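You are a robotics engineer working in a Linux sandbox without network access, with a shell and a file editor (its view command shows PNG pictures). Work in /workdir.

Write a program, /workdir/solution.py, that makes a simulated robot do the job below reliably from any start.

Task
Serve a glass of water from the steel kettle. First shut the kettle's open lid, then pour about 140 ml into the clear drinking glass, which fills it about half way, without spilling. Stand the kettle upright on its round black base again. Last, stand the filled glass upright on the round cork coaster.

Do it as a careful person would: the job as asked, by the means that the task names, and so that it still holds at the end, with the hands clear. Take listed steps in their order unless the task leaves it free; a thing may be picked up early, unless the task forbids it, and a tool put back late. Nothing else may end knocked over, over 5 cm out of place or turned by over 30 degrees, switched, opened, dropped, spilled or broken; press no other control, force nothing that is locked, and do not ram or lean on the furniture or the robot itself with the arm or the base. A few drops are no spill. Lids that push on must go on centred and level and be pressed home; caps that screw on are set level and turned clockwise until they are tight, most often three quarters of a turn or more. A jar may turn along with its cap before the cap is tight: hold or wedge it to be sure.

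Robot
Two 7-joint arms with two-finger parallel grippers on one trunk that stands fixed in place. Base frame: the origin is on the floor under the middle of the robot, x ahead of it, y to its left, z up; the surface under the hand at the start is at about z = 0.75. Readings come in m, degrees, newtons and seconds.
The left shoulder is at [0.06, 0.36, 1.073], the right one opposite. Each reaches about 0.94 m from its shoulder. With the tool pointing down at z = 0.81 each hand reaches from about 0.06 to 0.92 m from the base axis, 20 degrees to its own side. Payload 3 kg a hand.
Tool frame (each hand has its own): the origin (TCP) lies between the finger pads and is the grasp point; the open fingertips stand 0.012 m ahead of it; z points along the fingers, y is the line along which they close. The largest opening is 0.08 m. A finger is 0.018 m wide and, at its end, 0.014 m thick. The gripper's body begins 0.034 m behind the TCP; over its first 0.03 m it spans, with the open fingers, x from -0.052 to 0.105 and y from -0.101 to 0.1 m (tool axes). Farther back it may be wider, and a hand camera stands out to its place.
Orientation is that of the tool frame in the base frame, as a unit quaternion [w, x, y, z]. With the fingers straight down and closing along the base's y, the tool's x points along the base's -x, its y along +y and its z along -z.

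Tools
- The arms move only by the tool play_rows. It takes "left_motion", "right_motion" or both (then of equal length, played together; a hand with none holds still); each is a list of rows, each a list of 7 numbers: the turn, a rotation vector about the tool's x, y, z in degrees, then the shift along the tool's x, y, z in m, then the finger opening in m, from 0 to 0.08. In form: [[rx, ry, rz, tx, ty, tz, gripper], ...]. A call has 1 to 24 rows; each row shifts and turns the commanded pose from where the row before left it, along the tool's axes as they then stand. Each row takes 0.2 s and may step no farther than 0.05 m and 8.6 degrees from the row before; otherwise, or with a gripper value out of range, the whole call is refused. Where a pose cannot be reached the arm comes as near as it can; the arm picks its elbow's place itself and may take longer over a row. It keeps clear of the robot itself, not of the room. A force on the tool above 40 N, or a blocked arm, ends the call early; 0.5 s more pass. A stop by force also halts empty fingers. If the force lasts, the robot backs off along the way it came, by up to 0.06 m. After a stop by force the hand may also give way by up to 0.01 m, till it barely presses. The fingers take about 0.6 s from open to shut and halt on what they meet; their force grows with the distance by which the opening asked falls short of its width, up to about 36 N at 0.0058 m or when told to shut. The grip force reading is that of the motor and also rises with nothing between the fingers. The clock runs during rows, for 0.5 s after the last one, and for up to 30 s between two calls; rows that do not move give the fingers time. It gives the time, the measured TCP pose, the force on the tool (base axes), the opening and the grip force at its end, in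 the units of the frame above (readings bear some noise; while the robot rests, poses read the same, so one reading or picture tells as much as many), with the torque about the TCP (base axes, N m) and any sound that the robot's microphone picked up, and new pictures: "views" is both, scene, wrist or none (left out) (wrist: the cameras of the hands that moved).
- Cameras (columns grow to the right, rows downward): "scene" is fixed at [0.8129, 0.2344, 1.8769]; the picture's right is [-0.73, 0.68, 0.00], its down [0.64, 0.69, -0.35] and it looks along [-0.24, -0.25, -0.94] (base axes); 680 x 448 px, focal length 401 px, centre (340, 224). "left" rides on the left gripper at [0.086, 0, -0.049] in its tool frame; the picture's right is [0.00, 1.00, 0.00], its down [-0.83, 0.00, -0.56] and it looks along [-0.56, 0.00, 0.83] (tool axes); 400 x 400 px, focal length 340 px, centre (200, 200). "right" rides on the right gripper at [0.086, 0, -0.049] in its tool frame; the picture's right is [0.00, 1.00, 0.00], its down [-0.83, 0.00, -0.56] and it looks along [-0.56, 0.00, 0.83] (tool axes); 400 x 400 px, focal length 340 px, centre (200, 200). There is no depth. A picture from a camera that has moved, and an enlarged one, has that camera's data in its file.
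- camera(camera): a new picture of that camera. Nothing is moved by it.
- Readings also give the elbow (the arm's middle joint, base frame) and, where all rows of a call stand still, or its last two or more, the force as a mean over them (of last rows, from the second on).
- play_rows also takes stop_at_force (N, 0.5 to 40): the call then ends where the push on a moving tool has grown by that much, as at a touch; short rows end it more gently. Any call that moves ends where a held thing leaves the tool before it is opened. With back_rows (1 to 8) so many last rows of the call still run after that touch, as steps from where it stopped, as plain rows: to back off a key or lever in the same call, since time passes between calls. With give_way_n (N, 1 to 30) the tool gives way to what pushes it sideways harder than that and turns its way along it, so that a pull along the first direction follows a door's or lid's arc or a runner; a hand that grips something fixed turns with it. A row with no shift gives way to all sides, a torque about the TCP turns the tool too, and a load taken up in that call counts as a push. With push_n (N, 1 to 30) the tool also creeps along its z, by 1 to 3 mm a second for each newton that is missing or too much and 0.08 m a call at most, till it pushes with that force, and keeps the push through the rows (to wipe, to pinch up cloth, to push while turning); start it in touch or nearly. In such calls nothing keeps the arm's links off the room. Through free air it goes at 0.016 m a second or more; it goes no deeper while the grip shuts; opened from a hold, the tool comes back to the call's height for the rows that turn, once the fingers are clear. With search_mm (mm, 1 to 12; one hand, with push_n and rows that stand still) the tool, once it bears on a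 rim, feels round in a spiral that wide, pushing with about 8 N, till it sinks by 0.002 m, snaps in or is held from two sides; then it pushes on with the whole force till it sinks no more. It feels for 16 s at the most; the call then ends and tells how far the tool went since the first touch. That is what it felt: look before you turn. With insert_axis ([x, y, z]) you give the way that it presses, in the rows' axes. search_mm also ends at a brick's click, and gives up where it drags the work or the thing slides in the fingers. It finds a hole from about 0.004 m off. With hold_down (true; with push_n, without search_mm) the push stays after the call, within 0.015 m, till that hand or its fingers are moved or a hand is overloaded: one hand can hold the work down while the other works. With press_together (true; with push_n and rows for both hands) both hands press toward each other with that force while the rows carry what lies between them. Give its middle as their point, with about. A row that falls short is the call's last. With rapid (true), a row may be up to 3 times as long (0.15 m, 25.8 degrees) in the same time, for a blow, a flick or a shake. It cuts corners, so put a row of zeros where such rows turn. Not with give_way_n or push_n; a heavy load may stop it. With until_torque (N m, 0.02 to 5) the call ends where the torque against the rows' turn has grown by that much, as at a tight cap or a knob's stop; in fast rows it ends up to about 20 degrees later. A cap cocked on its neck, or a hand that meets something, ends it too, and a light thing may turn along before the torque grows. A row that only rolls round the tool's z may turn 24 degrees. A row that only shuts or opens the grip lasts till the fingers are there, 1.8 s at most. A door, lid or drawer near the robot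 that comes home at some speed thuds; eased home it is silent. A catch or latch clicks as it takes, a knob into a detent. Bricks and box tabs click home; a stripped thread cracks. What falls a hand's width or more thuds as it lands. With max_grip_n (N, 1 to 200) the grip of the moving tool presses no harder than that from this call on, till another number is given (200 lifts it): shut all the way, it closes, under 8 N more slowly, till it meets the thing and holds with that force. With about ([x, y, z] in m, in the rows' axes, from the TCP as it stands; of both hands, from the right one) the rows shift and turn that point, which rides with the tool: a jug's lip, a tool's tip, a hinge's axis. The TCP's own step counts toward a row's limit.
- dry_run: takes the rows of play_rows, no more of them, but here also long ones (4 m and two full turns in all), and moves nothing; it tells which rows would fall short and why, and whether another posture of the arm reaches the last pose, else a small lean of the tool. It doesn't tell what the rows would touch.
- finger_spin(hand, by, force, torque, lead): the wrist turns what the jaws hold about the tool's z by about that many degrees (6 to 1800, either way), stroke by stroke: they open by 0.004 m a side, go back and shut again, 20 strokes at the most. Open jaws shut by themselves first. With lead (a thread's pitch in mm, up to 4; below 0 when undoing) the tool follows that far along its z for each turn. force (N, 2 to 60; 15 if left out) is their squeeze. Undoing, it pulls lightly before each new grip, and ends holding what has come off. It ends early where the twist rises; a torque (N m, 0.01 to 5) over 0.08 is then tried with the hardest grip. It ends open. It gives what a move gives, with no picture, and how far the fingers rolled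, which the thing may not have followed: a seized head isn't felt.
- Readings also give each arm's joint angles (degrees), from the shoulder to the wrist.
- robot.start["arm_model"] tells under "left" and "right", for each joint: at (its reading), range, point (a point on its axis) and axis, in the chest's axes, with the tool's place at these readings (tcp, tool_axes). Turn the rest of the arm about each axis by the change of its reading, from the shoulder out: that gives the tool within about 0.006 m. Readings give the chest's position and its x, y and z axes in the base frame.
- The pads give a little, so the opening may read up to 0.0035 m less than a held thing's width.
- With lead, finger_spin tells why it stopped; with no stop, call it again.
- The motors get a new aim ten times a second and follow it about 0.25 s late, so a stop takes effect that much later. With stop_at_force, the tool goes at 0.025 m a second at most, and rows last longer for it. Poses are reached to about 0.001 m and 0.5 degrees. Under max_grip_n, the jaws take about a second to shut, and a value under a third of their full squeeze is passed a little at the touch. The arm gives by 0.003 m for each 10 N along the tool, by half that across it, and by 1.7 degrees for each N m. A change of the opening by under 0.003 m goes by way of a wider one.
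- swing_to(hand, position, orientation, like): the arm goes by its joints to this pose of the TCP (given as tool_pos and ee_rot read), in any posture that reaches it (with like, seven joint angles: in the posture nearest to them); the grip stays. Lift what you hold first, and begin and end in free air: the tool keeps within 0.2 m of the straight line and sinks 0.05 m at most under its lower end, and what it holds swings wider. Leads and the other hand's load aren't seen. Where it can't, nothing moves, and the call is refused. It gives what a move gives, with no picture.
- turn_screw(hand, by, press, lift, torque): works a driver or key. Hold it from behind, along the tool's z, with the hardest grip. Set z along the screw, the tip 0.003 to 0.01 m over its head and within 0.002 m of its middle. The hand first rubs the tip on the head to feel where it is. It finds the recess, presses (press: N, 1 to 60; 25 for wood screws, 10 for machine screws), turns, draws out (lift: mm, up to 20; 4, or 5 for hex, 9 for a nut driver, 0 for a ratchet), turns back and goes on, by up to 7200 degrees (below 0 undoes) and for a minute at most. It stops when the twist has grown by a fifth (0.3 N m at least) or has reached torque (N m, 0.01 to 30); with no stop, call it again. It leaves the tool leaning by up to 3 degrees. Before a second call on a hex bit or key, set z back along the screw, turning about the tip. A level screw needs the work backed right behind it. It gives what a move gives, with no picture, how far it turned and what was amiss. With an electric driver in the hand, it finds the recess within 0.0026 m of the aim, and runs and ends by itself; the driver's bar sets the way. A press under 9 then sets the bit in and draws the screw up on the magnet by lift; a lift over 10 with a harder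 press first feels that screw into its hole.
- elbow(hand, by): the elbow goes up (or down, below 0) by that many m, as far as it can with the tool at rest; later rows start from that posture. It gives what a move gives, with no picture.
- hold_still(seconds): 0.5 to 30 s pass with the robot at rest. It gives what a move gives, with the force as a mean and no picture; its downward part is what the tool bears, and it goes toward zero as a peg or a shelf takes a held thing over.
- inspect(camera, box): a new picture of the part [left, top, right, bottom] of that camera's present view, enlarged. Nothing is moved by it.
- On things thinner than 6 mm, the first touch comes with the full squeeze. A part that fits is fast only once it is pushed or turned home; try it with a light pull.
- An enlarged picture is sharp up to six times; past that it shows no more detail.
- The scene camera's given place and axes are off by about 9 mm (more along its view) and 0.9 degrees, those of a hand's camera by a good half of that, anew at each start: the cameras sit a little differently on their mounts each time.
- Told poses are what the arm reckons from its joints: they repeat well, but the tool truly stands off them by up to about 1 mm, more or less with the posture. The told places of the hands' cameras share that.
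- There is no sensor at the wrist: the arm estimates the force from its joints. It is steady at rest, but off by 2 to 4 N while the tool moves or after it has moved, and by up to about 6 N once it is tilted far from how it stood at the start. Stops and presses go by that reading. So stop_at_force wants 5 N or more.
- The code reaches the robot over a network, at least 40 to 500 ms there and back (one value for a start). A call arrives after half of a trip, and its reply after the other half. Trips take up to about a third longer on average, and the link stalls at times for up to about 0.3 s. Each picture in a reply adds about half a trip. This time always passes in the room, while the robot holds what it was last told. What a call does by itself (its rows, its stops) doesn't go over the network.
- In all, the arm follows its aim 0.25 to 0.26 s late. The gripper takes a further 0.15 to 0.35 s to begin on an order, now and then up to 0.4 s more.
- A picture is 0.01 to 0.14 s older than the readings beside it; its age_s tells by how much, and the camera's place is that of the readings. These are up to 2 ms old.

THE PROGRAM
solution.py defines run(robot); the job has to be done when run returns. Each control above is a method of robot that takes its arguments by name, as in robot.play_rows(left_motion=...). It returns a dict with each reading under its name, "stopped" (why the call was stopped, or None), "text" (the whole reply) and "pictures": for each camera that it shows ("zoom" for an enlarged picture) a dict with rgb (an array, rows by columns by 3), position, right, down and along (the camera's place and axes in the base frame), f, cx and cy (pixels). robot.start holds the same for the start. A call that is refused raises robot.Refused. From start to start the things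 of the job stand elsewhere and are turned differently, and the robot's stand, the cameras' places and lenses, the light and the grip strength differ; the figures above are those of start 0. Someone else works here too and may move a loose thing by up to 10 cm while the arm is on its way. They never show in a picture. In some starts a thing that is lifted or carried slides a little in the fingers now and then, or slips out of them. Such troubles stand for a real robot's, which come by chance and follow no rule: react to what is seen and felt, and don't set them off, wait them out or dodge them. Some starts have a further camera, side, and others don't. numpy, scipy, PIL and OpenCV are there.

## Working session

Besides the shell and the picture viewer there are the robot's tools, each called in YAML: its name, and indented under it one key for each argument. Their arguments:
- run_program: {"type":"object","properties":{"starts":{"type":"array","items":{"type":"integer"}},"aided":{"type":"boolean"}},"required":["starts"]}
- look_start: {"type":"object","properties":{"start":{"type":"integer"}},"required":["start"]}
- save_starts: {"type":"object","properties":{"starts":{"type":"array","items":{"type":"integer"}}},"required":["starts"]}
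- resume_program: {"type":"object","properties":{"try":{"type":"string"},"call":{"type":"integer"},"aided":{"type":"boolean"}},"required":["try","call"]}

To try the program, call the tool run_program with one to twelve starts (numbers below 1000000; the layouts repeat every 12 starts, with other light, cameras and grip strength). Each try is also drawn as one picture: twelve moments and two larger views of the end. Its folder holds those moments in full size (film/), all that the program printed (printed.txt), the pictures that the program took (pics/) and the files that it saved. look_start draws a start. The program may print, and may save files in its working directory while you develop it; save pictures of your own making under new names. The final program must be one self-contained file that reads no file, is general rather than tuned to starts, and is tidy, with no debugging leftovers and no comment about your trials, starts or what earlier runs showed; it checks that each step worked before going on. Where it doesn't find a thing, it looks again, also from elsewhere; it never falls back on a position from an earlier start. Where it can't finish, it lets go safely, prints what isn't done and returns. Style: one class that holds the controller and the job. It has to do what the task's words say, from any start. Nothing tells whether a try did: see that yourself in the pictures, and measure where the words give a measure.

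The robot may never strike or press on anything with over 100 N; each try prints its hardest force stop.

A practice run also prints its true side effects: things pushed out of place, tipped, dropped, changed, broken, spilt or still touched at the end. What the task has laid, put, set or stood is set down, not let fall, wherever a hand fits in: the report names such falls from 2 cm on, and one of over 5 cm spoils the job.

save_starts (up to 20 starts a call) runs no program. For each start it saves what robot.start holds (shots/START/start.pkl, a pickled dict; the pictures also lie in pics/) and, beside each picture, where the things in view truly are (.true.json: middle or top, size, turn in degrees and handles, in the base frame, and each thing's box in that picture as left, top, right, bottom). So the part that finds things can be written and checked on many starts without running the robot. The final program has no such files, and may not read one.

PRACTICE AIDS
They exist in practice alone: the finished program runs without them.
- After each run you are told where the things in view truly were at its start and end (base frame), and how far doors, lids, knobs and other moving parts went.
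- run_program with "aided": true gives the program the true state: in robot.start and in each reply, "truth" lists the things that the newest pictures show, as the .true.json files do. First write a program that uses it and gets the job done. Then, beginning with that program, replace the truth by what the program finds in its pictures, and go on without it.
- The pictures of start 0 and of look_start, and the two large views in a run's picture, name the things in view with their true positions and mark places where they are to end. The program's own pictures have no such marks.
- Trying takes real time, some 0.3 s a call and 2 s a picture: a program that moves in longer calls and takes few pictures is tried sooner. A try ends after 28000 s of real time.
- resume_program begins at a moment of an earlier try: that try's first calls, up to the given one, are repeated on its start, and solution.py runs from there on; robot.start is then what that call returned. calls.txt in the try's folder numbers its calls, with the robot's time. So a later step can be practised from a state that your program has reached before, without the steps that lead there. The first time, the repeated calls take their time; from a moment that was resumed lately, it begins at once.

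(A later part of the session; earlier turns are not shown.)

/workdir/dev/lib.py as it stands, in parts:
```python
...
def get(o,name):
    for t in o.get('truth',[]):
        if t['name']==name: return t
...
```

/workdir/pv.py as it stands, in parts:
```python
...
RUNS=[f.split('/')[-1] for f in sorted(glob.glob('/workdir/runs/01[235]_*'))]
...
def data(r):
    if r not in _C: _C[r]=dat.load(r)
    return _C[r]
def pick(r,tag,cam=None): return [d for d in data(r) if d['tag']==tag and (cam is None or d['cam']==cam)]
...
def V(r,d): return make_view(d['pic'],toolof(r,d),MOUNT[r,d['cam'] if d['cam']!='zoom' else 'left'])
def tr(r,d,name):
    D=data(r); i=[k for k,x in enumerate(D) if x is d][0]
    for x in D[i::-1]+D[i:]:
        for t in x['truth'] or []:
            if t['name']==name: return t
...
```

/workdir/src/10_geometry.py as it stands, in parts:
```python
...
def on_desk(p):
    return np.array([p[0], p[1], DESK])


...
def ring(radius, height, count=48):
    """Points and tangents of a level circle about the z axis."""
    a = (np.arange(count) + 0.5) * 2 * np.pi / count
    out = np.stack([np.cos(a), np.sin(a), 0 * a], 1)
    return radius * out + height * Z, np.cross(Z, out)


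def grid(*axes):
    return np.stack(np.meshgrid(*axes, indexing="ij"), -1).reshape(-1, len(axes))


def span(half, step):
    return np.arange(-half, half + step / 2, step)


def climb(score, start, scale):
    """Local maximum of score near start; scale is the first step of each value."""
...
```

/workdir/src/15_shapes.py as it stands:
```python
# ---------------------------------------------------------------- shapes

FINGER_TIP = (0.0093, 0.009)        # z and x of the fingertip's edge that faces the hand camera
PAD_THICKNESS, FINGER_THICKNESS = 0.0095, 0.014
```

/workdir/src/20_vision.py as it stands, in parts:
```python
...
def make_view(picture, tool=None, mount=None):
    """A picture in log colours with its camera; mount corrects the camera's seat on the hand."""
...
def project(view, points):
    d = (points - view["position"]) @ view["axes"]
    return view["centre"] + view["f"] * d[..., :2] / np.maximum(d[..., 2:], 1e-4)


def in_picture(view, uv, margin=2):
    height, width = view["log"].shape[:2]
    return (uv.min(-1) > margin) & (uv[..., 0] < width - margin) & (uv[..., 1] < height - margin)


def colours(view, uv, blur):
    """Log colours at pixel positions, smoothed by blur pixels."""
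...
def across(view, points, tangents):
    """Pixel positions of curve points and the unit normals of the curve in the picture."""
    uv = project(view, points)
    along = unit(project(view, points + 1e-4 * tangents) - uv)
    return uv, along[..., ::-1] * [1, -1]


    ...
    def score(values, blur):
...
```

```bash
cd /workdir && cat dev/lib.py dev/a1.py dev/plan.py dev/kin.py dev/g1.py dev/d1.py dat.py
```

```text
import numpy as np, cv2, pickle, time
from scipy.spatial.transform import Rotation as Rot
np.set_printoptions(precision=4, suppress=True, linewidth=200)
def qR(q): return Rot.from_quat([q[1],q[2],q[3],q[0]]).as_matrix()
def Rq(R):
    q=Rot.from_matrix(R).as_quat(); return [float(q[3]),float(q[0]),float(q[1]),float(q[2])]
def unit(v): v=np.asarray(v,float); return v/np.linalg.norm(v)
def rot(ax,deg): return Rot.from_rotvec(unit(ax)*np.radians(deg)).as_matrix()
DOWN=np.array([[-1,0,0],[0,1,0],[0,0,-1.]])
def tool(yaw=0,pitch=0,roll=0):
    "pitch: fingers from straight down toward heading yaw; roll about tool z"
    return rot([0,0,1],yaw)@rot([0,1,0],-pitch)@DOWN@rot([0,0,1],roll)
CAMP=np.array([0.086,0,-0.049]); CAMA=unit([-0.5628,0,0.8265])
def look_pose(campos,target):
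    d=unit(np.asarray(target,float)-campos)
    yaw=np.degrees(np.arctan2(d[1],d[0])); p=np.degrees(np.arccos(-d[2]))-34.25
    R=tool(yaw,p)
    return np.asarray(campos)-R@CAMP,R
class B:
    def __init__(s,robot):
        s.r=robot; s.last=robot.start; s.grip={h:robot.start[h+'_grip_width'] for h in('left','right')}
        for h in s.grip: s.grip[h]=min(0.08,round(s.grip[h],3))
        s.n=0; s.log=[]
    def pose(s,h): return np.array(s.last[h+'_tool_pos']),qR(s.last[h+'_ee_rot'])
    def note(s,o,tag=''):
        s.last=o
        s.log.append({k:v for k,v in o.items() if k not in('pictures',)}|{'tag':tag})
        return o
    def rows(s,p0,R0,way,g,step=0.04,ang=7):
        rows=[]
        for p1,R1 in way:
            p1=np.asarray(p1,float)
            rv=Rot.from_matrix(R0.T@R1).as_rotvec()
            n=int(max(1,np.ceil(np.linalg.norm(p1-p0)/step),np.ceil(np.degrees(np.linalg.norm(rv))/ang)))
            R=R0.copy()
            for i in range(n):
                rows.append([*np.degrees(rv/n),*(R.T@(p1-p0)/n),g]); R=R@Rot.from_rotvec(rv/n).as_matrix()
            p0,R0=p1,R1
        return [[float(x) for x in r] for r in rows]
    def go(s,h,p,R=None,g=None,step=0.04,ang=7,**kw):
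        p0,R0=s.pose(h)
        if R is None: R=R0
        if g is not None: s.grip[h]=g
        rows=s.rows(p0,R0,[(p,R)],s.grip[h],step,ang)
        for i in range(0,len(rows),24):
            o=s.note(s.r.play_rows(**{h+'_motion':rows[i:i+24]},**kw))
            if o['stopped']: print('STOPPED',o['stopped']); break
        p1,R1=s.pose(h)
        print(f"t={o['t']:.1f}",h,'go',np.asarray(p),'err',(p1-p)*1000,'ang %.2f'%np.degrees(Rot.from_matrix(R.T@R1).magnitude()),'F',o[h+'_force'],'T',o[h+'_ft_torque'],'w',o[h+'_grip_width'],'q',o[h+'_joint angles'])
        return o
    def setgrip(s,h,g,**kw):
        s.grip[h]=g
        o=s.note(s.r.play_rows(**{h+'_motion':[[0,0,0,0,0,0,g]]*3},**kw))
        print(h,'grip',o[h+'_grip_width'],o[h+'_grip_force'],'F',o[h+'_force'],'T',o[h+'_ft_torque'],o['stopped'])
        return o
    def save(s,name,pic):
        pickle.dump(pic,open(name+'.pkl','wb')); cv2.imwrite('my_'+name+'.png',pic['rgb'][...,::-1])
    def snap(s,cam,name):
        o=s.r.camera(camera=cam); pic=o['pictures'][cam]; s.save(name,pic); return pic
    def zoom(s,cam,box,name):
        o=s.r.inspect(camera=cam,box=[int(b) for b in box]); pic=o['pictures']['zoom']; s.save(name,pic); return pic
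    def truth(s,o=None):
        t=(o or s.r.start)['truth']
        return t
def project(pic,P):
    d=np.asarray(P,float)-pic['position']; z=d@pic['along']
    return np.stack([pic['cx']+pic['f']*(d@pic['right'])/z,pic['cy']+pic['f']*(d@pic['down'])/z],-1)
def ray(pic,uv):
    uv=np.asarray(uv,float)
    return pic['along']+((uv[...,0:1]-pic['cx'])*pic['right']+(uv[...,1:2]-pic['cy'])*pic['down'])/pic['f']
def onplane(pic,uv,n,c):
    d=ray(pic,uv); n=np.asarray(n,float); t=(c-pic['position']@n)/(d@n)
    return pic['position']+d*t[...,None]
def boxof(pic,P,m):
    uv=project(pic,P); r=m*pic['f']/((np.asarray(P)-pic['position'])@pic['along'])
    h,w=pic['rgb'].shape[:2]
    return [max(0,uv[0]-r),max(0,uv[1]-r),min(w,uv[0]+r),min(h,uv[1]+r)]
def get(o,name):
    for t in o.get('truth',[]):
        if t['name']==name: return t
def show(o,*names):
    for n in names:
        t=get(o,n)
        print('   T',n,None if t is None else {k:v for k,v in t.items() if k not in('name','moves','shut_open','axis','pivot')})
Z=np.array([0,0,1.])
class KF:
    def __init__(s,Bx,By,yaw=87):
        a=np.radians(yaw); s.f=np.array([np.cos(a),np.sin(a),0]); s.s=np.cross(s.f,Z); s.O=np.array([Bx,By,0.75]); s.yaw=yaw
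    def P(s,u,z,v=0): return s.O+u*s.f+z*Z+v*s.s
    def side(s,g):
        g=np.radians(g); x=np.cos(g)*Z-np.sin(g)*s.f; return np.stack([x,np.cross(s.s,x),s.s],1)
def kpose(o):
    "kettle rotation (cols f, left, up) and origin (axis at table level) from truth"
    k=get(o,'kettle'); l=get(o,'kettle lid'); w=get(o,'kettle switch')
    A=[];Bp=[]
    if k: A+=[[-0.0272,0,0.108],[-0.1215,0,0.127]]; Bp+=[k['centre'],k['handles'][0]]
    if l: A+=[[-0.049,0,0.199],list(np.array([-0.049,0,0.199])+rot([0,1,0],-l['now'])@[0.0495,0,-0.007])]; Bp+=[l['pivot'],l['centre']]
    if w: A+=[[-0.088,0,0.203]]; Bp+=[w['pivot']]
    if not l: return None
    A=np.array(A);Bp=np.array(Bp)
    a=np.vstack([A-A.mean(0),[0,-0.1,0]]); bb=np.vstack([Bp-Bp.mean(0),0.1*np.array(l['axis'])])
    R=Rot.align_vectors(bb,a)[0].as_matrix()
    return Bp.mean(0)-R@A.mean(0),R
def kshow(o,b=None):
    r=kpose(o)
    if r is None: print('   no kettle'); return
    O,R=r
    e=Rot.from_matrix(R).as_euler('ZYX',degrees=True)
    txt=''
    if b:
        p,Rt=b.pose('right'); Rr=R.T@Rt
        txt=' tcp in kettle %s gamma %.1f z_t %s'%(R.T@(p-O),np.degrees(np.arctan2(Rr[2,1],Rr[0,1])),Rr[:,2])
    print('   kettle O',O,'yaw,pitch,roll',np.round(e,1),'lip',O+R@[0.072,0,0.179],txt)
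    return r
class Log:
    def __init__(s): s.D=[]
    def add(s,tag,o,cam,**kw):
        pic=dict(o['pictures'][cam]); pic['rgb']=cv2.imencode('.png',pic['rgb'])[1]
        s.D.append(dict(tag=tag,cam=cam,pic=pic,truth=o.get('truth'),read={k:v for k,v in o.items() if k not in('pictures','truth','text','arm_model')},**kw))
    def save(s): pickle.dump(s.D,open('data.pkl','wb'))
class J(B):
    def go(s,h,*way,g=None,step=0.045,ang=8,**kw):
        p0,R0=s.pose(h)
        if g is not None: s.grip[h]=g
        rows=s.rows(p0,R0,way,s.grip[h],step,ang); s.heard=''
        for i in range(0,len(rows),24):
            o=s.note(s.r.play_rows(**{h+'_motion':rows[i:i+24]},**kw))
            s.heard+=' '.join(l for l in o['text'].split('\n') if 'heard' in l)
            if o['stopped']: print('STOPPED',s.stage,o['stopped']); break
        p,R=way[-1]; p1,R1=s.pose(h); a=np.degrees(Rot.from_matrix(R.T@R1).magnitude())
        if np.linalg.norm(p1-p)>0.004 or a>2: print('  SHORT',s.stage,h,np.asarray(p),((p1-p)*1000).round(),'%.1f'%a,o[h+'_joint angles'])
        if s.heard: print('  ',s.stage,s.heard)
        return o
    def setgrip(s,h,g,**kw):
        s.grip[h]=g
        o=s.note(s.r.play_rows(**{h+'_motion':[[0,0,0,0,0,0,g]]*3},**kw)); return o[h+'_grip_width']
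    def see(s,cam,tag,at=None,m=None):
        o=s.r.camera(camera=cam); s.L.add(tag,o,cam)
        if at is not None:
            o2=s.r.inspect(camera=cam,box=[int(v) for v in boxof(o['pictures'][cam],at,m)]); s.L.add(tag+'_z',o2,'zoom')
        for t in o.get('truth',[]): s.T[t['name']]=t
        return o
    def G(s): return np.array([*s.T['glass']['centre'][:2],0.75])
    def C(s): return np.array([*s.T['coaster'].get('top',s.T['coaster'].get('centre'))[:2],0.75])
    def yaw(s,G): return 90 if G[1]>s.K.O[1]+0.33 else 0
    def pick(s,tag):
        for k in range(4):
            G=s.G(); y=s.yaw(G); R=tool(y); h=-R[:,0]
            s.go('left',(G-0.06*h+0.3*Z,R),g=0.08); s.see('left',tag+'_high')
            s.go('left',(G-0.045*h+0.2*Z,R)); s.see('left',tag+'_hover')
            if np.linalg.norm(s.G()-G)>0.004: print('glass moved',s.stage,s.G()-G); continue
            s.go('left',(G-0.045*h+0.125*Z,R)); s.see('left',tag+'_mid')
            if np.linalg.norm(s.G()-G)>0.004: print('glass moved (mid)',s.stage,s.G()-G); continue
            s.go('left',(G-0.045*h+0.071*Z,R),step=0.015); s.see('left',tag+'_low')
            if np.linalg.norm(s.G()-G)>0.004:
                print('glass moved (low)',s.stage,s.G()-G); s.go('left',(G-0.045*h+0.2*Z,R)); continue
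            s.go('left',(G+0.071*Z,R),step=0.008)
            w=s.setgrip('left',0,max_grip_n=20)
            s.go('left',(G+0.084*Z,R),step=0.005); s.see('left',tag+'_lift')
            print(tag,'w',w,s.last['left_grip_width'],s.T['glass']['centre'],s.last['left_joint angles']); return
    def carry(s,P,tag):
        p,R=s.pose('left'); z=0.834
        corner=[p[0],P[1],z] if p[0]<P[0] else [P[0],p[1],z]
        if p[1]>P[1]+0.1 and P[1]>0.1: corner=[(p[0]+P[0])/2,(p[1]+P[1])/2,z]
        for q,Rq_ in[(np.array(corner),R),(np.array([P[0],P[1],z]),tool(0))]:
            o=s.go('left',(q,Rq_),step=0.02,ang=5); s.see('left',tag)
            print(tag,o['left_grip_width'],s.T['glass']['centre']-s.pose('left')[0],s.T['glass']['tilt'])
    def put(s,dz,tag):
        p,R=s.pose('left'); h=-R[:,0]; p[2]=0.82+dz
        s.go('left',(p,R),step=0.004); s.setgrip('left',0.08)
        s.go('left',(p-0.045*h,R),step=0.008); s.go('left',(p-0.045*h+0.13*Z,R)); s.see('left',tag)
        print(tag,s.T['glass']['centre']-p)
def run(robot):
    b=J(robot); b.L=Log(); b.T={t['name']:t for t in robot.start['truth']}
    try: job(b,robot)
    finally: b.L.save(); pickle.dump(b.log,open('log.pkl','wb'))
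def job(b,robot):
    b.stage='survey'
    for c in robot.start['pictures']: b.L.add('start',robot.start,c)
    for w in [0.04,0.0]:
        robot.play_rows(left_motion=[[0,0,0,0,0,0,w]]*3,right_motion=[[0,0,0,0,0,0,w]]*3)
        for c in('left','right'): b.see(c,'fing%g'%w)
    b.go('right',([0.36,-0.15,1.2],tool(0)),g=0.08); b.go('left',([0.34,0.25,1.2],tool(0)),g=0.08)
    for c in robot.start['pictures']: b.see(c,'survey')
    b.go('right',([0.40,-0.50,1.15],tool(-30)))
    k=b.T['kettle']; K=b.K=KF(k['centre'][0]+0.0015,k['centre'][1]+0.0272); P=K.P
    b.stage='lid'
    v1=look_pose(P(0.15,0.42,-0.24),P(-0.02,0.13)); v2=look_pose(P(-0.06,0.40,-0.26),P(-0.02,0.13))
    b.go('left',v1); b.see('left','k1'); b.go('left',v2); b.see('left','k2')
    R=tool(-15,45)
    b.go('left',(P(-0.085,0.35),R),g=0); b.go('left',(P(-0.075,0.28),R)); b.see('left','k3')
    way=[(P(-0.049+0.083*np.cos(a),0.199+0.083*np.sin(a)),R) for a in np.radians([90,75,60,45,35,25])]
    b.go('left',*way,stop_at_force=12); b.go('left',(P(0,0.33),R))
    b.go('left',v2,g=0.08); b.see('left','k4'); print('lid',b.T['kettle lid']['now'])
    b.stage='glass'
    S=np.array([np.clip(K.O[0]-0.2,0.61,0.66),K.O[1]+0.16,0.75])
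    b.go('left',v1); b.see('left','k5')
    b.pick('g1'); b.carry(S,'c1'); b.put(0,'put1')
    b.stage='watch'; G=b.G()
    a=np.radians(-45); cam=G+[-0.28*np.cos(a),-0.28*np.sin(a),0.15]; RW=tool(-45,35); W=cam-RW@CAMP
    b.go('left',(W+0.06*Z,RW),(W,RW)); b.see('left','w0',G+0.06*Z,0.09); print('watch q',b.last['left_joint angles'])
    b.stage='kettle'
    R=K.side(90); T=P(-0.092,0.128,-0.013); Rh=rot(K.f,35)@R
    if Rh[2,2]>0: Rh=rot(K.f,-35)@R
    b.setgrip('right',0.08)
    b.note(robot.swing_to(hand='right',position=list(T-0.17*K.s+0.26*Z),orientation=Rq(Rh),like=[15,30,13,110,-150,65,60])); b.see('right','r1'); print('r1 q',b.last['right_joint angles'])
    b.go('right',(T-0.16*K.s+0.03*K.f+0.12*Z,R),(T-0.16*K.s+0.02*K.f,R)); b.see('right','r2')
    b.go('right',(T-0.07*K.s,R),g=0.03); b.see('right','r3')
    k=b.T['kettle']; print('kettle moved',np.array(k['centre'][:2])+[0.0015,0.0272]-K.O[:2])
    b.go('right',(T,R),step=0.02,stop_at_force=8)
    F0=b.last['right_force']; print('free',F0,b.last['right_ft_torque'])
    w=b.setgrip('right',0.08); print('open',b.last['right_force'],b.last['right_ft_torque']); b.see('right','r4'); b.see('left','w1')
    b.go('right',(T+0.03*Z,R),step=0.008); b.see('right','r5'); o=b.see('left','w2'); print('kettle w',w,b.last['right_grip_width'],b.last['right_force']); kshow(o,b)
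    b.stage='pour'
    Rrel=rot(Z,K.yaw).T@R; hd=95; f=rot(Z,hd)[:,0]
    def at(th,L):
        Rk=rot(Z,hd)@rot([0,1,0],th); return L+Rk@np.array([-0.164,0.011,-0.051]),Rk@Rrel
    b.go('right',(T+0.12*Z,R),step=0.02)
    b.see('left','w3',G+0.06*Z,0.09); print('glass now',b.G()-G); G=b.G(); L=G+0.1*Z-0.018*f
    path=[(0,L-0.05*f+0.19*Z),(20,L-0.02*f+0.13*Z),(35,L+0.09*Z),(45,L+0.07*Z),(52,L+0.05*Z),(58,L+0.04*Z)]
    b.go('right',*[at(*x) for x in path],step=0.025,ang=4)
    for th in [60,64,67,69,71,73,75,77,78.5,80]:
        b.go('right',at(th,L+0.03*Z),step=0.02,ang=2); b.note(robot.hold_still(seconds=2))
        o=b.see('left','p%g'%th,G+0.06*Z,0.09)
        if th in(60,80): kshow(o,b); b.see('right','rp%g'%th)
    b.go('right',at(62,L+0.035*Z),ang=6); b.see('left','p_end',G+0.06*Z,0.09)
    b.stage='back'
    b.go('right',*[at(*x) for x in path[::-1]],(T+0.12*Z-0.06*K.s,R),step=0.025,ang=5); b.see('right','rb'); b.see('left','wb'); b.go('right',(T+0.03*Z,R),step=0.025); o=b.see('left','w4'); b.see('right','r6'); kshow(o,b)
    for dz in [0.006,0.003,0.001,-0.001,-0.003,-0.005,-0.007]:
        o=b.go('right',(T+dz*Z,R),step=0.005,views='wrist'); r=kpose(o)
        print('  set',dz,o['right_force'],o['right_ft_torque'],(np.array(o['right_tool_pos'])-T).round(4),get(o,'kettle') and get(o,'kettle')['centre'],get(o,'kettle') and get(o,'kettle')['tilt'])
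        if o['right_force'][2]>F0[2]-1.5: break
    b.setgrip('right',0.03); F=b.last['right_force'],b.last['right_ft_torque']; b.go('right',(T,R)); b.go('right',(T-0.07*K.s,R),step=0.02); b.go('right',(T-0.16*K.s+0.02*K.f,R),g=0.08); b.see('right','r7'); o=b.see('left','w5'); kshow(o); print(F)
    b.go('right',(T-0.17*K.s+0.26*Z,Rh))
    b.note(robot.swing_to(hand='right',position=[0.40,-0.50,1.15],orientation=Rq(tool(-30)),like=[30,0,0,110,0,70,0]))
    b.stage='serve'
    b.go('left',(W+0.15*Z,RW))
    C=b.C(); b.go('left',([max(C[0]-0.05,0.33),C[1],1.08],tool(0,-10))); b.see('left','co1')
    b.pick('g2'); C=b.C(); b.carry(C,'c2')
    if np.linalg.norm(b.C()-C)>0.004: print('coaster moved',b.C()-C); b.go('left',(b.C()+0.084*Z,tool(0)),step=0.02); b.see('left','c2')
    b.put(0.006,'put2'); print('end',b.G()-b.C(),b.last['t'])
def solve(A,p,R,q0,free,n=60):
    q=np.array(q0,float); lo,hi=A.lim[:,0]+3,A.lim[:,1]-3
    for it in range(n):
        p1,R1,P,X=A.fk(q)
        e=np.r_[p-p1,0.3*Rot.from_matrix(R@R1.T).as_rotvec()]
        if np.linalg.norm(e)<5e-4: return q
        J=np.r_[np.cross(X,p1-P).T,0.3*X.T]*free
        dq=np.degrees(J.T@np.linalg.solve(J@J.T+4e-4*np.eye(6),e))
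        q=np.clip(q+dq*min(1,20/max(1e-9,np.abs(dq).max())),lo,hi)
def extent(A,q):
    p,R,P,X=A.fk(q)
    return max(P[3][1]+0.07+0.065*abs(X[3][1]),P[4][1]+0.07,(p-0.2*R[:,2])[1]+0.06,p[1]-0.06*R[1,2]+0.075*abs(R[1,1])+0.03,p[1]+0.086*R[1,0]-0.05*R[1,2]+0.025)
def posture(A,h,p,R,seed):
    p=np.asarray(p,float); q0=solve(A,p,R,seed,np.ones(7))
    if q0 is None: return None,1e9
    out=[q0]
    for sg in(-1,1):
        q=q0
        for k in range(6):
            q=q+sg*8*np.array([1,0,-1,0,0,0,0]); q=solve(A,p,R,q,np.r_[0,np.ones(6)],25)
            if q is None: break
            out.append(q)
    def cost(q):
        m=np.minimum(q-A.lim[:,0],A.lim[:,1]-q)
        return ((q[2]-seed[2])/40)**2+(np.maximum(0,15-m)**2).sum()/100+(max(0,extent(A,q)-0.48)/0.02)**2
    q=min(out,key=cost); return q,cost(q)
class Arm:
    def __init__(s,start,h):
        m=start['arm_model'][h]
        C=np.array(start['chest axes']).T; c=np.array(start['chest position'])
        s.at=np.array(m['at']); s.lim=np.array(m['range'])
        s.pt=np.array(m['point'])@C.T+c; s.ax=np.array(m['axis'])@C.T
        s.ax/=np.linalg.norm(s.ax,axis=1)[:,None]
        s.tcp=C@np.array(m['tcp'])+c; s.R=qR(start[h+'_ee_rot'])
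    def fk(s,q):
        R=np.eye(3); t=np.zeros(3); P=[];A=[]
        Rs=Rot.from_rotvec(s.ax*np.radians(np.asarray(q)-s.at)[:,None]).as_matrix()
        for i in range(7):
            P.append(R@s.pt[i]+t); A.append(R@s.ax[i])
            t=t+R@(s.pt[i]-Rs[i]@s.pt[i]); R=R@Rs[i]
        return R@s.tcp+t,R@s.R,np.array(P),np.array(A)
    def ik(s,p,R,q0,margin=3,n=100):
        q=np.array(q0,float)
        for it in range(n):
            p1,R1,P,A=s.fk(q)
            e=np.r_[p-p1,0.3*Rot.from_matrix(R@R1.T).as_rotvec()]
            if np.linalg.norm(e)<2e-4: break
            J=np.r_[np.cross(A,p1-P).T,0.3*A.T]
            for k in range(2):
                dq=np.degrees(J.T@np.linalg.solve(J@J.T+4e-4*np.eye(6),e))
                bad=((q>=s.lim[:,1]-margin)&(dq>0))|((q<=s.lim[:,0]+margin)&(dq<0))
                if not bad.any(): break
                J=J*(~bad)
            q=np.clip(q+dq*min(1,15/max(1e-9,np.abs(dq).max())),s.lim[:,0]+margin,s.lim[:,1]-margin)
        return q,np.linalg.norm(e)
exec(open('/workdir/dev/a1.py').read().split('def run(robot)')[0]) if False else None
VAR={0:[(8,-0.005,0.054,0),(8,-0.005,0.058,0),(8,-0.005,0.061,0)],
     2:[(0,-0.009,0.054,0),(0,-0.009,0.058,0),(0,-0.009,0.058,8)],
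     3:[(12,0.0,0.048,0),(12,0.0,0.052,0),(12,0.0,0.052,8)],
     4:[(8,-0.005,0.056,8),(12,-0.005,0.056,8),(16,-0.002,0.054,0)]}
def run(robot):
    b=J(robot); b.L=Log(); b.T={t['name']:t for t in robot.start['truth']}; b.stage='x'
    try: job(b,robot)
    finally: b.L.save(); pickle.dump(b.log,open('log.pkl','wb'))
def job(b,robot):
    c=b.C()[:2]; lay=min({0:(0.35,-0.117),2:(0.519,0.217),3:(0.367,0.161),4:(0.362,0.011)}.items(),key=lambda kv:np.linalg.norm(c-kv[1]))[0]
    k=b.T['kettle']; K=KF(k['centre'][0]+0.0015,k['centre'][1]+0.0272); P=K.P
    t0=time.time(); b.go('left',look_pose(np.array([K.O[0]-0.33,K.O[1]+0.27,1.02]),P(0,0.2))); t1=time.time(); b.see('left','a'); t2=time.time()
    print('real: move',t1-t0,b.last['t'],'pic',t2-t1)
    b.go('right',(P(-0.13,0.38,-0.2),tool(0)),g=0.02)
    R=K.side(90)
    b.note(robot.swing_to(hand='right',position=list(P(-0.092,0.3,-0.1)),orientation=Rq(R),like=[15,47,13,100,-150,65,60]))
    def st(tag):
        o=b.see('left',tag); r=kpose(o)
        if r is None: print(tag,'no kettle'); return
        O,Rk=r; p,Rt=b.pose('right'); e=Rot.from_matrix(R0.T@Rt.T@Rk).as_euler('ZYX',degrees=True) if R0 is not None else None
        print('  %-5s tcp'%tag,(Rk.T@(p-O)*1000).round(1),'rel ypr',None if e is None else e.round(1),'w',b.last['right_grip_width'],'F',b.last['right_force'],'O',((O-K.O)*1000).round(),get(o,'kettle')['tilt'])
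        return O,Rk
    R0=None
    for psi,lat,W,bias in VAR[lay]:
        R0=None; O,Rk=st('start')
        if abs(O[2]-0.75)>0.004: print('off base'); return
        K1=KF(O[0],O[1],np.degrees(np.arctan2(Rk[1,0],Rk[0,0])))
        print('TRY',psi,lat,W,bias,'yaw',K1.yaw,'real',time.time()-t0,b.last['t'])
        R=rot(Z,psi)@K1.side(90); R0=R.T@rot(Z,K1.yaw)
        z=0.174-W/2-0.014-max(0,lat+0.008)*0.5
        T=K1.P(-0.093,z,lat); A=T-0.06*R[:,2]
        b.go('right',(A,R),g=0.02); b.go('right',(T-0.02*R[:,2],R),step=0.02); b.go('right',(T,R),step=0.003,stop_at_force=6); st('in')
        b.setgrip('right',W); st('open')
        b.go('right',(T+0.03*Z,R),step=0.008); st('lift')
        def pose(th,bias,h):
            Q=rot(K1.f,-bias)@rot(np.cross(Z,K1.f),th)
            if (Q@R)[2,2]<-0.01: Q=rot(K1.f,bias)@rot(np.cross(Z,K1.f),th)
            c=K1.P(0,0.12); return c+h*Z-0.08*K1.s+0.06*K1.f+Q@(T-c),Q@R
        b.go('right',(T+0.08*Z,R),pose(0,bias,0.1),pose(35,bias,0.1),pose(68,bias,0.1),step=0.025,ang=5); b.note(robot.hold_still(seconds=2)); st('tilt')
        b.go('right',pose(35,bias,0.1),pose(0,bias,0.1),(T+0.08*Z,R),(T+0.02*Z,R),step=0.025,ang=5); st('back')
        b.go('right',(T+0.004*Z,R),step=0.005); b.go('right',(T-0.008*Z,R),step=0.001,stop_at_force=6); st('down')
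        b.setgrip('right',0.02); b.go('right',(T,R)); st('shut')
        b.go('right',(A,R),step=0.01,stop_at_force=6)
    R0=None; st('end')
def run(robot):
    b=J(robot); b.L=Log(); b.T={t['name']:t for t in robot.start['truth']}; b.stage='x'
    try: job(b,robot)
    finally: b.L.save(); pickle.dump(b.log,open('log.pkl','wb'))
def job(b,robot):
    A={h:Arm(robot.start,h) for h in('left','right')}
    def swing(h,pose,seed=None):
        seed=seed or [0,20,0,120,0,60,np.degrees(np.arctan2(-pose[1][1,0],-pose[1][0,0]))]
        q,c=posture(A[h],h,pose[0],pose[1],seed)
        if q is None: print('no posture',h,pose[0]); return
        o=b.note(robot.swing_to(hand=h,position=[float(v) for v in pose[0]],orientation=Rq(pose[1]),like=[float(v) for v in q]))
        d=np.abs(q-o[h+'_joint angles']).max()
        if d>5 or o['stopped']: print('swing',h,q.round(),o[h+'_joint angles'],o['stopped'])
    def see(c,tag,*a):
        o=b.see(c,tag,*a); b.L.D[-1]['read']={k:v for k,v in b.last.items() if k not in('pictures','truth','text','arm_model')}
    def both(w): b.note(robot.play_rows(left_motion=[[0,0,0,0,0,0,w]],right_motion=[[0,0,0,0,0,0,w]])); b.grip={'left':w,'right':w}
    for c in robot.start['pictures']: b.L.add('start',robot.start,c)
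    swing('right',([0.38,-0.15,1.25],tool(0,-10))); swing('left',([0.38,0.30,1.25],tool(0,-10)))
    for w in [0.0,0.04,0.08]:
        both(w)
        for c in('left','right'): see(c,'fing%g'%w)
    swing('right',([0.40,-0.50,1.2],tool(-30)))
    swing('left',([0.52,0.25,1.25],tool(-20,5))); see('left','far')
    k=b.T['kettle']; K=b.K=KF(k['centre'][0]+0.0015,k['centre'][1]+0.0272); P=K.P
    v=look_pose(P(0.0,0.40,-0.26),P(-0.02,0.14))
    swing('left',v); see('left','k2')
    R=tool(-15,45)
    b.go('left',(P(-0.085,0.35),R),(P(-0.075,0.28),R),g=0)
    way=[(P(-0.049+0.083*np.cos(a),0.199+0.083*np.sin(a)),R) for a in np.radians([90,75,60,45,35,25])]
    b.go('left',*way,step=0.012); b.go('left',(P(0,0.31,-0.03),R),v,g=0.08); see('left','k4')
    G=b.G(); y=b.yaw(G); R=tool(y); h=-R[:,0]
    swing('left',(G-0.045*h+0.3*Z,R)); see('left','g1_high'); G=b.G()
    b.go('left',(G-0.045*h+0.18*Z,R)); see('left','g1_hover')
    b.go('left',(G-0.045*h+0.3*Z,R))
    C=b.C(); swing('left',([max(C[0]-0.03,0.38),C[1],1.08],tool(0,-10))); see('left','co1')
    swing('left',([0.45,0.35,1.15],tool(0)))
    R=K.side(90); T=P(-0.093,0.13,-0.01); Rh=rot(K.f,35)@R
    if Rh[2,2]>0: Rh=rot(K.f,-35)@R
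    swing('right',(T-0.15*K.s+0.2*Z+0.03*K.f,Rh),[15,30,0,110,-140,65,60]); see('right','r1')
    b.go('right',(T-0.16*K.s+0.03*K.f+0.02*Z,R)); see('right','r2'); print(b.last['right_joint angles'],b.last['t'])
import pickle,cv2,sys,numpy as np,glob
def load(run):
    D=pickle.load(open(glob.glob(f'/workdir/runs/{run}*/data.pkl')[0],'rb'))
    for d in D: d['pic']['rgb']=cv2.imdecode(d['pic']['rgb'],1)
    return D
def sheet(ims,cols,out='/workdir/v.png',size=400,gamma=0.7):
    rows=(len(ims)+cols-1)//cols; M=np.zeros((rows*size,cols*size,3),np.uint8)
    for k,(i,t) in enumerate(ims):
        s=size/max(i.shape[:2]); i=cv2.resize(i,None,fx=s,fy=s,interpolation=cv2.INTER_AREA if s<1 else cv2.INTER_CUBIC)
        i=np.ascontiguousarray((255*(i/255.)**gamma).astype(np.uint8)[...,::-1]); cv2.putText(i,t,(3,14),0,0.5,(0,255,255),1)
        M[k//cols*size:k//cols*size+i.shape[0],k%cols*size:k%cols*size+i.shape[1]]=i
    cv2.imwrite(out,M)
def upright(p):
    return p['rgb'][::-1,::-1] if p['down'][2]>0 else p['rgb']
if __name__=='__main__':
    D=load(sys.argv[1]); tags=sys.argv[4:]
    sheet([(upright(d['pic']),d['tag']+' '+d['cam']) for d in D if not tags or d['tag'] in tags],int(sys.argv[2]),size=int(sys.argv[3]))
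```

```bash
cd /workdir && python -c "
from pv import *
r=RUNS[0]
print([(d['tag'],d['cam']) for d in data(r)])
d=data(r)[0]
for t in d['truth']: print(t)
r=RUNS[5]
print([(d['tag'],d['cam']) for d in data(r)])
"
```

```text
[('start', 'scene'), ('start', 'right'), ('start', 'left'), ('start', 'side'), ('fing0.04', 'left'), ('fing0.04', 'right'), ('fing0', 'left'), ('fing0', 'right'), ('survey', 'scene'), ('survey', 'right'), ('survey', 'left'), ('survey', 'side'), ('k1', 'left'), ('k2', 'left'), ('k3', 'left'), ('k4', 'left'), ('k5', 'left'), ('g1_high', 'left'), ('g1_hover', 'left'), ('g1_mid', 'left'), ('g1_low', 'left'), ('g1_lift', 'left'), ('c1', 'left'), ('c1', 'left'), ('put1', 'left'), ('w0', 'left'), ('w0_z', 'zoom'), ('r1', 'right'), ('r2', 'right'), ('r3', 'right'), ('r4', 'right'), ('w1', 'left'), ('r5', 'right'), ('w2', 'left'), ('w3', 'left'), ('w3_z', 'zoom'), ('p60', 'left'), ('p60_z', 'zoom'), ('rp60', 'right'), ('p64', 'left'), ('p64_z', 'zoom'), ('p67', 'left'), ('p67_z', 'zoom'), ('p69', 'left'), ('p69_z', 'zoom'), ('p71', 'left'), ('p71_z', 'zoom'), ('p73', 'left'), ('p73_z', 'zoom'), ('p75', 'left'), ('p75_z', 'zoom'), ('p77', 'left'), ('p77_z', 'zoom'), ('p78.5', 'left'), ('p78.5_z', 'zoom'), ('p80', 'left'), ('p80_z', 'zoom'), ('rp80', 'right'), ('p_end', 'left'), ('p_end_z', 'zoom'), ('w4', 'left'), ('r6', 'right'), ('r7', 'right'), ('w5', 'left')]
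{'name': 'kettle lid', 'centre': [0.832, 0.001, 0.996], 'handles': [[0.831, -0.006, 0.998]], 'moves': 'turns', 'axis': [1.0, -0.05, 0.0], 'pivot': [0.831, -0.014, 0.949], 'now': 79.9, 'shut_open': [0.0, 80.0]}
{'name': 'kettle', 'centre': [0.832, 0.008, 0.858], 'size': [0.211, 0.156, 0.185], 'yaw': -93.0, 'tilt': 0, 'foot_top_z': [0.765, 0.95], 'handles': [[0.827, -0.086, 0.877]]}
{'name': 'glass', 'centre': [0.639, 0.432, 0.8], 'size': [0.08, 0.078, 0.1], 'yaw': -120.0, 'tilt': 0, 'foot_top_z': [0.75, 0.85]}
{'name': 'coaster', 'top': [0.39, 0.104, 0.756], 'size': [0.08, 0.08], 'yaw': 172.0}
{'name': 'wall socket switch', 'centre': [0.419, 0.541, 1.076], 'handles': [[0.419, 0.534, 1.063]], 'moves': 'turns', 'axis': [1.0, 0.0, 0.0], 'pivot': [0.419, 0.541, 1.076], 'now': 0.0, 'shut_open': [0.0, 14.0]}
{'name': 'spray trigger', 'centre': [0.686, -0.23, 0.917], 'handles': [[0.692, -0.229, 0.908]], 'moves': 'turns', 'axis': [-0.26, 0.97, 0.0], 'pivot': [0.682, -0.231, 0.935], 'now': -0.0, 'shut_open': [0.0, 20.0]}
{'name': 'hair dryer lead', 'centre': [0.773, 0.542, 1.217], 'corners': [[0.911, 0.534, 1.211], [0.911, 0.534, 1.211], [0.7, 0.545, 1.176], [0.7, 0.544, 1.157]], 'top_z': 1.282}
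{'name': 'hair dryer', 'centre': [0.81, 0.474, 1.168], 'size': [0.075, 0.147, 0.216], 'yaw': -89.0, 'tilt': 0, 'foot_top_z': [1.06, 1.276], 'handles': [[0.819, 0.473, 1.15]]}
{'name': 'coiled cord', 'centre': [0.773, 0.491, 1.014], 'corners': [[0.789, 0.512, 1.083], [0.764, 0.514, 1.012], [0.763, 0.467, 1.028], [0.78, 0.465, 0.986]], 'top_z': 1.108}
{'name': 'kettle switch', 'centre': [0.828, -0.066, 0.947], 'handles': [[0.828, -0.077, 0.951]], 'moves': 'turns', 'axis': [1.0, -0.05, 0.0], 'pivot': [0.829, -0.053, 0.953], 'now': 0.0, 'shut_open': [0.0, 14.0]}
[('start', 'scene'), ('start', 'right'), ('start', 'left'), ('start', 'side'), ('fing0', 'left'), ('fing0', 'right'), ('fing0.04', 'left'), ('fing0.04', 'right'), ('fing0.08', 'left'), ('fing0.08', 'right'), ('far', 'left'), ('k2', 'left'), ('k4', 'left'), ('g1_high', 'left'), ('g1_hover', 'left'), ('co1', 'left'), ('r1', 'right'), ('r2', 'right')]
```

```bash
cd /workdir && python dat.py 013_start2 5 380 start survey k2 k4 g1_high g1_hover g1_low w0 w0_z r1 r2 r5 w2 p73_z p_end_z
```

```text
(no output)
```

View /workdir/v.png

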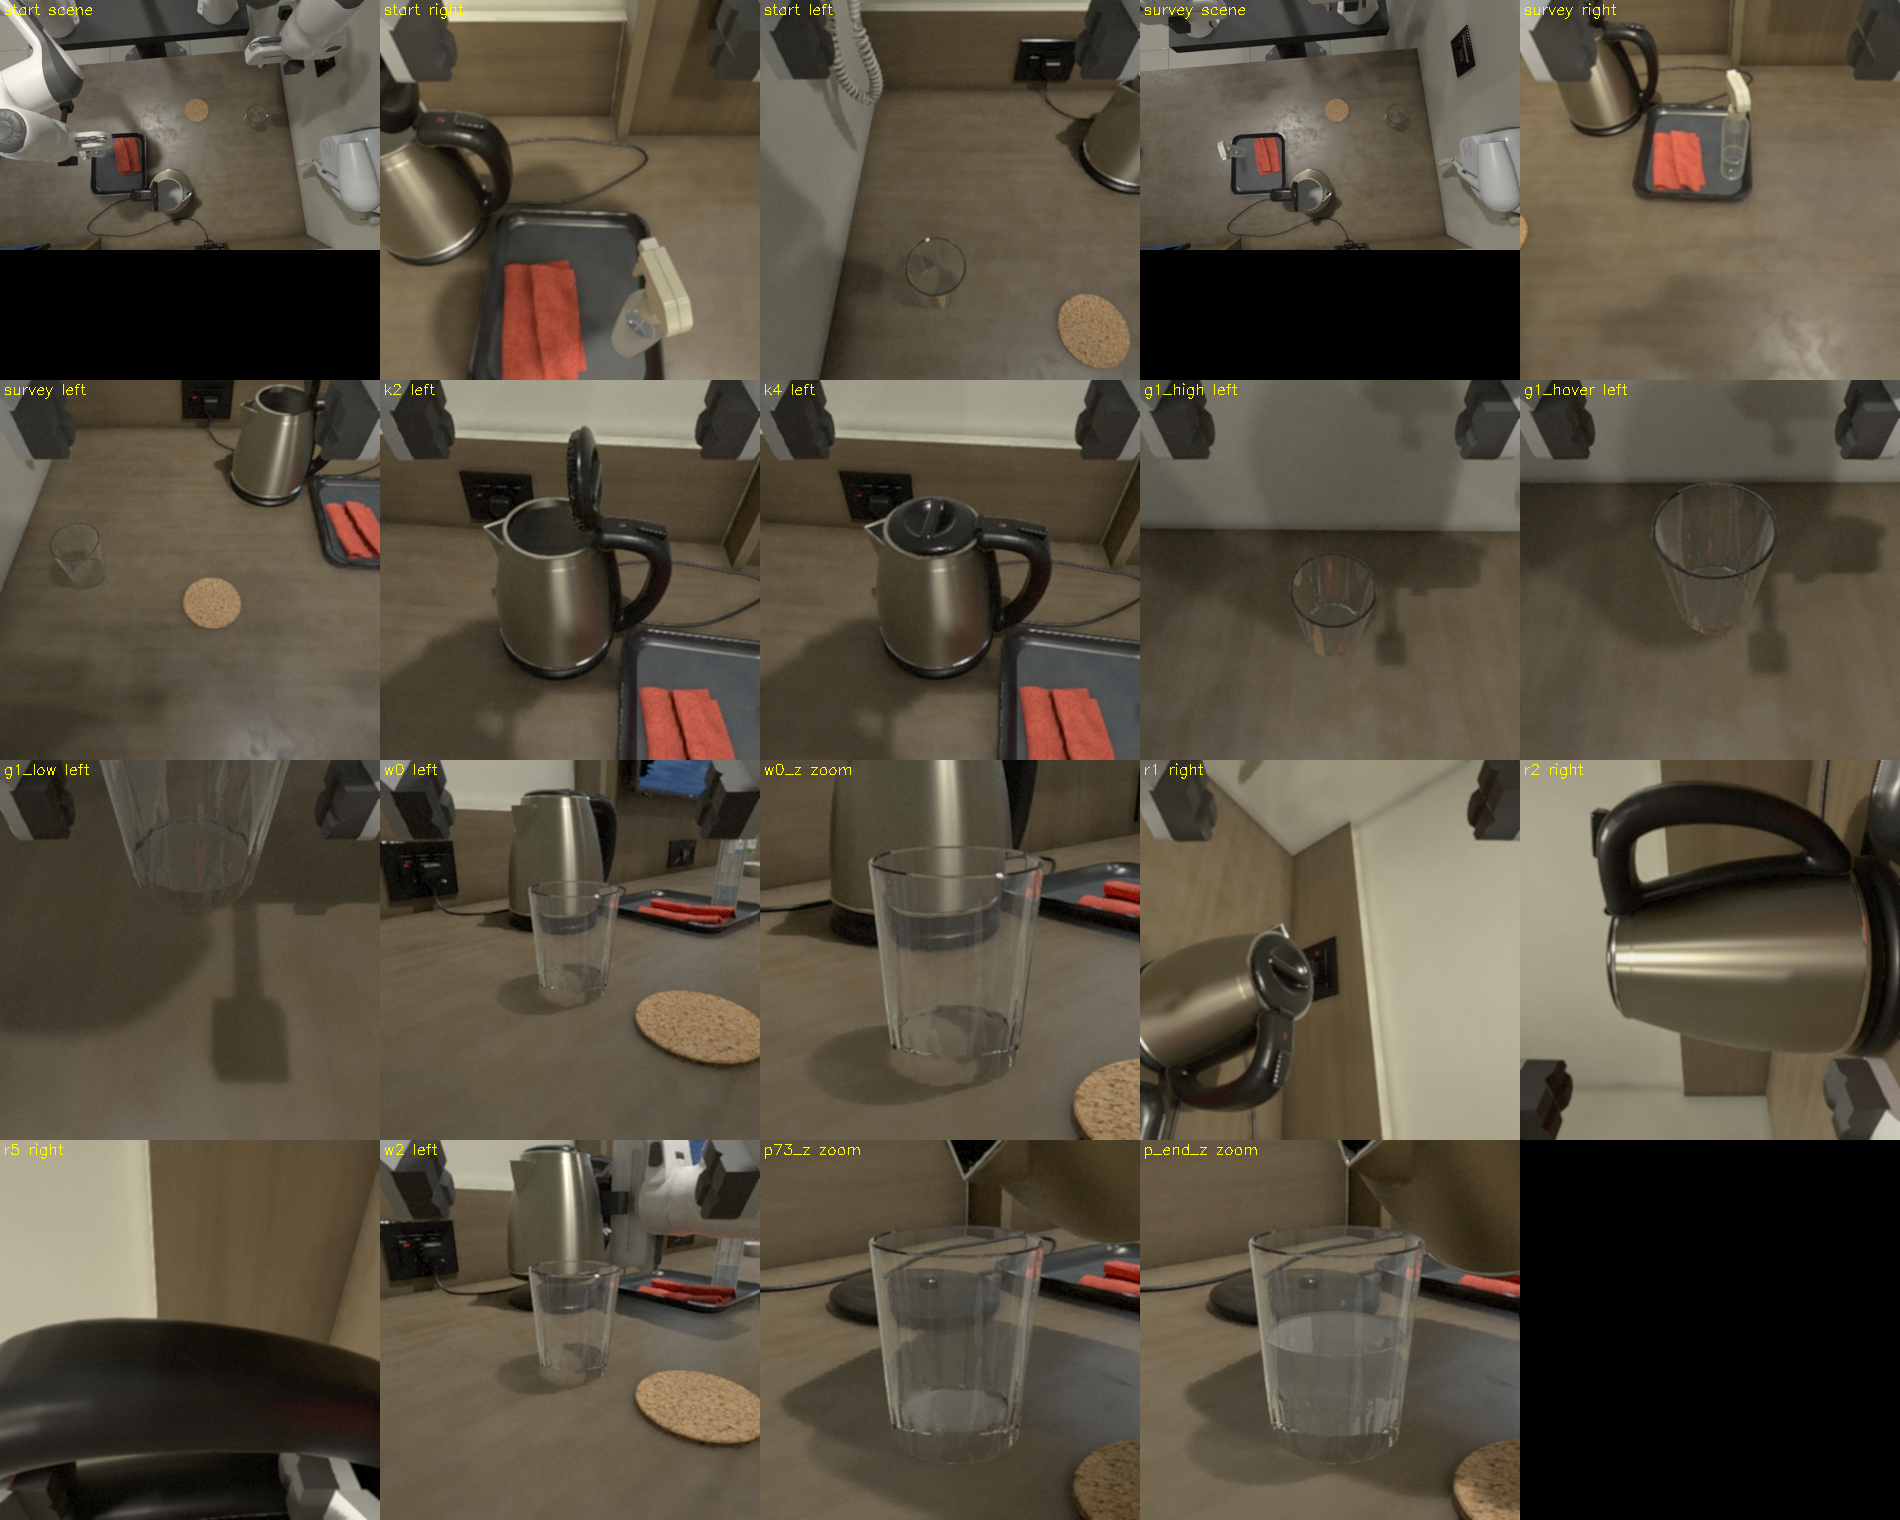

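```bash
cd /workdir && cat >> src/15_shapes.py <<'EOF'
GLASS_HEIGHT, GLASS_RIM = 0.10, 0.0388
COASTER_HEIGHT, COASTER_RADIUS = 0.006, 0.05
EOF
cat > src/22_finders.py <<'EOF'
def rim_score(view, places, blur, count=40):
    """0..1 for each place on the desk: how clearly a glass's rim shows above it as a thin line."""
    points, tangents = ring(GLASS_RIM, GLASS_HEIGHT, count)
    points = places[:, None] + points
    uv, normal = across(view, points, tangents)
    thickness = 0.0018 * view["f"] / np.linalg.norm(places + GLASS_HEIGHT * Z - view["position"], axis=-1)
    reach = (thickness[:, None, None] + 1.3 * blur) * normal
    on, inner, outer = (colours(view, uv + k * reach, blur).mean(-1) for k in (0, -1, 1))
    dark = np.maximum(0, np.minimum(inner, outer) - on)
    light = np.maximum(0, on - np.maximum(inner, outer))
    line = dark + 0.3 * light
    return (line / (line + 0.05) * in_picture(view, uv)).mean(-1)


def cork_score(view, places, blur, count=32):
    """0..1 for each place on the desk: how clearly a cork disc lies there."""
    points, tangents = ring(COASTER_RADIUS, COASTER_HEIGHT, count)
    uv, normal = across(view, places[:, None] + points, tangents)
    middle = project(view, places + COASTER_HEIGHT * Z)[:, None]
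    normal = normal * np.sign(((uv - middle) * normal).sum(-1, keepdims=True))
    inner, outer = (colours(view, uv + k * (1 + blur) * normal, blur) for k in (-1, 1))
    step = np.maximum(0, (inner - outer) @ [1.3, 0, -0.8])
    fill = colours(view, (uv + middle) / 2, blur)
    cork = (fill @ [1, -2, 1] < 0.3) & (fill @ [1, 0, -1] > 0.2)
    return (step / (step + 0.25) * in_picture(view, uv) * cork).mean(-1)


def find_round(view, score, near, half, step):
    """Best place on the desk within half of near for a score function, and that score."""
    places = on_desk(near) + grid(span(half[0], step), span(half[1], step), [0.0])
    places = places[in_picture(view, project(view, places + 0.05 * Z), -40)]
    if not len(places):
        return on_desk(near), 0.0
    blur = round(max(1.0, 0.4 * step * view["f"] / max(0.1, view["position"][2] - DESK - 0.05)), 1)
    rough = np.concatenate([score(view, part, blur, 20) for part in np.array_split(places, len(places) // 5000 + 1)])
    found = []
    for _ in range(5):
        start = places[np.argmax(rough)]
        rough[np.linalg.norm(places - start, axis=1) < 0.012] = 0
        found.append(climb(lambda p: score(view, on_desk(p)[None], 0.8)[0], start[:2], [step / 2] * 2))
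    place, quality = max(found, key=lambda f: f[1])
    return on_desk(place), quality


EOF
cat > t_round.py <<'EOF'
from pv import *
def T(r,d,n):
    t=tr(r,d,n); return np.array([*t.get('centre',t.get('top'))[:2],0.75])
for name,score,step,tags in(('glass',rim_score,0.003,('survey','fing0.08','far','g1_high','g1_hover','w0','w3')),('coaster',cork_score,0.006,('survey','fing0.08','co1'))):
  for tag in tags:
    E=[]
    for r in RUNS:
      for d in pick(r,tag):
        if d['cam'] not in('left','right'): continue
        v=V(r,d); g=T(r,d,name); t0=time.time()
        vis=in_picture(v,project(v,g+ring(0.04,0.1 if name=='glass' else 0)[0])).mean()
        wide=tag in('survey','fing0.08','far')
        p,q=find_round(v,score,[0.6,0] if wide else g+[0.011,-0.007,0],(0.35,0.55) if wide else (0.1,0.1),step if wide else step/2)
        if vis>0.7:
            p0,_=find_round(make_view(d['pic']),score,g,(0.02,0.02),step/2)
            E.append([*((p-g)*1000)[:2],*((p0-g)*1000)[:2],q,time.time()-t0])
        else: E.append([np.nan]*4+[-q,time.time()-t0])
    E=np.array(E); ok=E[:,4]>0
    if len(E): print(name,tag,'\n cal',[tuple(int(round(x)) for x in e[:2]) for e in E[ok]],'\n raw',[tuple(int(round(x)) for x in e[2:4]) for e in E[ok]],'\n q',E[ok,4].round(2),'absent',-E[~ok,4].round(2),'t %.1f'%E[:,5].mean())
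EOF
python t_round.py
```

```text
glass survey 
 cal [(3, -1), (1, -4), (1, -5), (-3, -3)] 
 raw [(3, -3), (2, 2), (4, -8), (-3, -1)] 
 q [0.51 0.78 0.61 0.8 ] absent [0.3  0.4  0.28 0.27] t 0.4
glass fing0.08 
 cal [(2, -2), (-1, 1), (6, 0), (-5, 5), (1, 1), (-2, 4), (-8, 3), (0, -2)] 
 raw [(7, 4), (0, 2), (8, 1), (-5, 5), (-7, 3), (-1, 10), (-7, 3), (-2, 0)] 
 q [0.7  0.91 0.86 0.76 0.82 0.78 0.79 0.81] absent [0.28 0.31 0.35 0.49 0.32 0.26 0.28 0.26] t 0.4
glass far 
 cal [(2, -3), (-2, 1), (-6, 3)] 
 raw [(7, 4), (-1, 2), (-3, 3)] 
 q [0.78 0.7  0.82] absent [0.33 0.65 0.35 0.34 0.39] t 0.3
glass g1_high 
 cal [(0, -1), (-3, -2), (2, 0), (2, -2), (0, 0), (-1, -1), (3, 0), (0, 2), (1, 0), (-2, 2), (-2, 0), (-1, -1)] 
 raw [(0, 3), (-6, -2), (4, 5), (2, -3), (2, 5), (-1, 0), (6, 1), (-4, 5), (-8, 3), (-4, 5), (-1, 1), (-1, 0)] 
 q [0.59 0.77 0.58 0.72 0.88 0.78 0.91 0.89 0.89 0.87 0.88 0.89] absent [] t 0.2
glass g1_hover 
 cal [(0, -1), (-2, 0), (2, 0), (1, -1), (0, 0), (-1, -1), (2, 0), (0, 1), (1, 0), (-1, 1), (-1, 1), (0, 0)] 
 raw [(1, 1), (-5, 0), (1, 3), (4, -2), (3, 5), (-1, 0), (6, 0), (-5, 4), (-6, 3), (-6, 9), (0, 1), (-3, -2)] 
 q [0.78 0.81 0.53 0.64 0.78 0.72 0.8  0.82 0.87 0.84 0.8  0.84] absent [] t 0.2
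glass w0 
 cal [(-88, -5), (-91, 10), (-75, -15), (-3, 3)] 
 raw [(7, -6), (-16, 10), (3, -11), (-2, -2)] 
 q [0.39 0.46 0.44 0.5 ] absent [] t 0.2
glass w3 
 cal [(-86, -8), (-89, -40), (-75, -15), (-68, -11)] 
 raw [(6, 3), (-2, -7), (3, -10), (0, 0)] 
 q [0.4  0.49 0.41 0.37] absent [] t 0.2
coaster survey 
 cal [(0, 0), (-3, 0), (0, -5), (-1, -4)] 
 raw [(6, 0), (-5, -2), (3, -5), (-6, -3)] 
 q [0.64 0.65 0.61 0.65] absent [0.41 0.34 0.31 0.32] t 0.1
coaster fing0.08 
 cal [(2, 1), (-1, 0), (6, -1), (-1, -2), (-5, 5), (3, 0), (2, 0), (3, 5), (0, -3), (0, 1)] 
 raw [(13, -6), (-1, 2), (8, 2), (-4, -6), (-2, 7), (7, -1), (5, 1), (-2, 2), (-3, 3), (0, -1)] 
 q [0.64 0.64 0.44 0.66 0.64 0.65 0.65 0.61 0.64 0.62] absent [0.3  0.34 0.36 0.32 0.26 0.3 ] t 0.2
coaster co1 
 cal [(-3, 0), (0, -3), (-2, -3), (0, 0), (-1, 0), (5, 0), (1, 5), (0, 1), (-2, 3), (-3, 1), (0, -2)] 
 raw [(-5, -1), (3, -4), (-4, -3), (2, 6), (-1, 1), (7, 2), (-4, 7), (-8, 4), (-1, 7), (-2, 2), (0, 0)] 
 q [0.64 0.63 0.64 0.65 0.65 0.67 0.65 0.65 0.65 0.64 0.64] absent [] t 0.1
```

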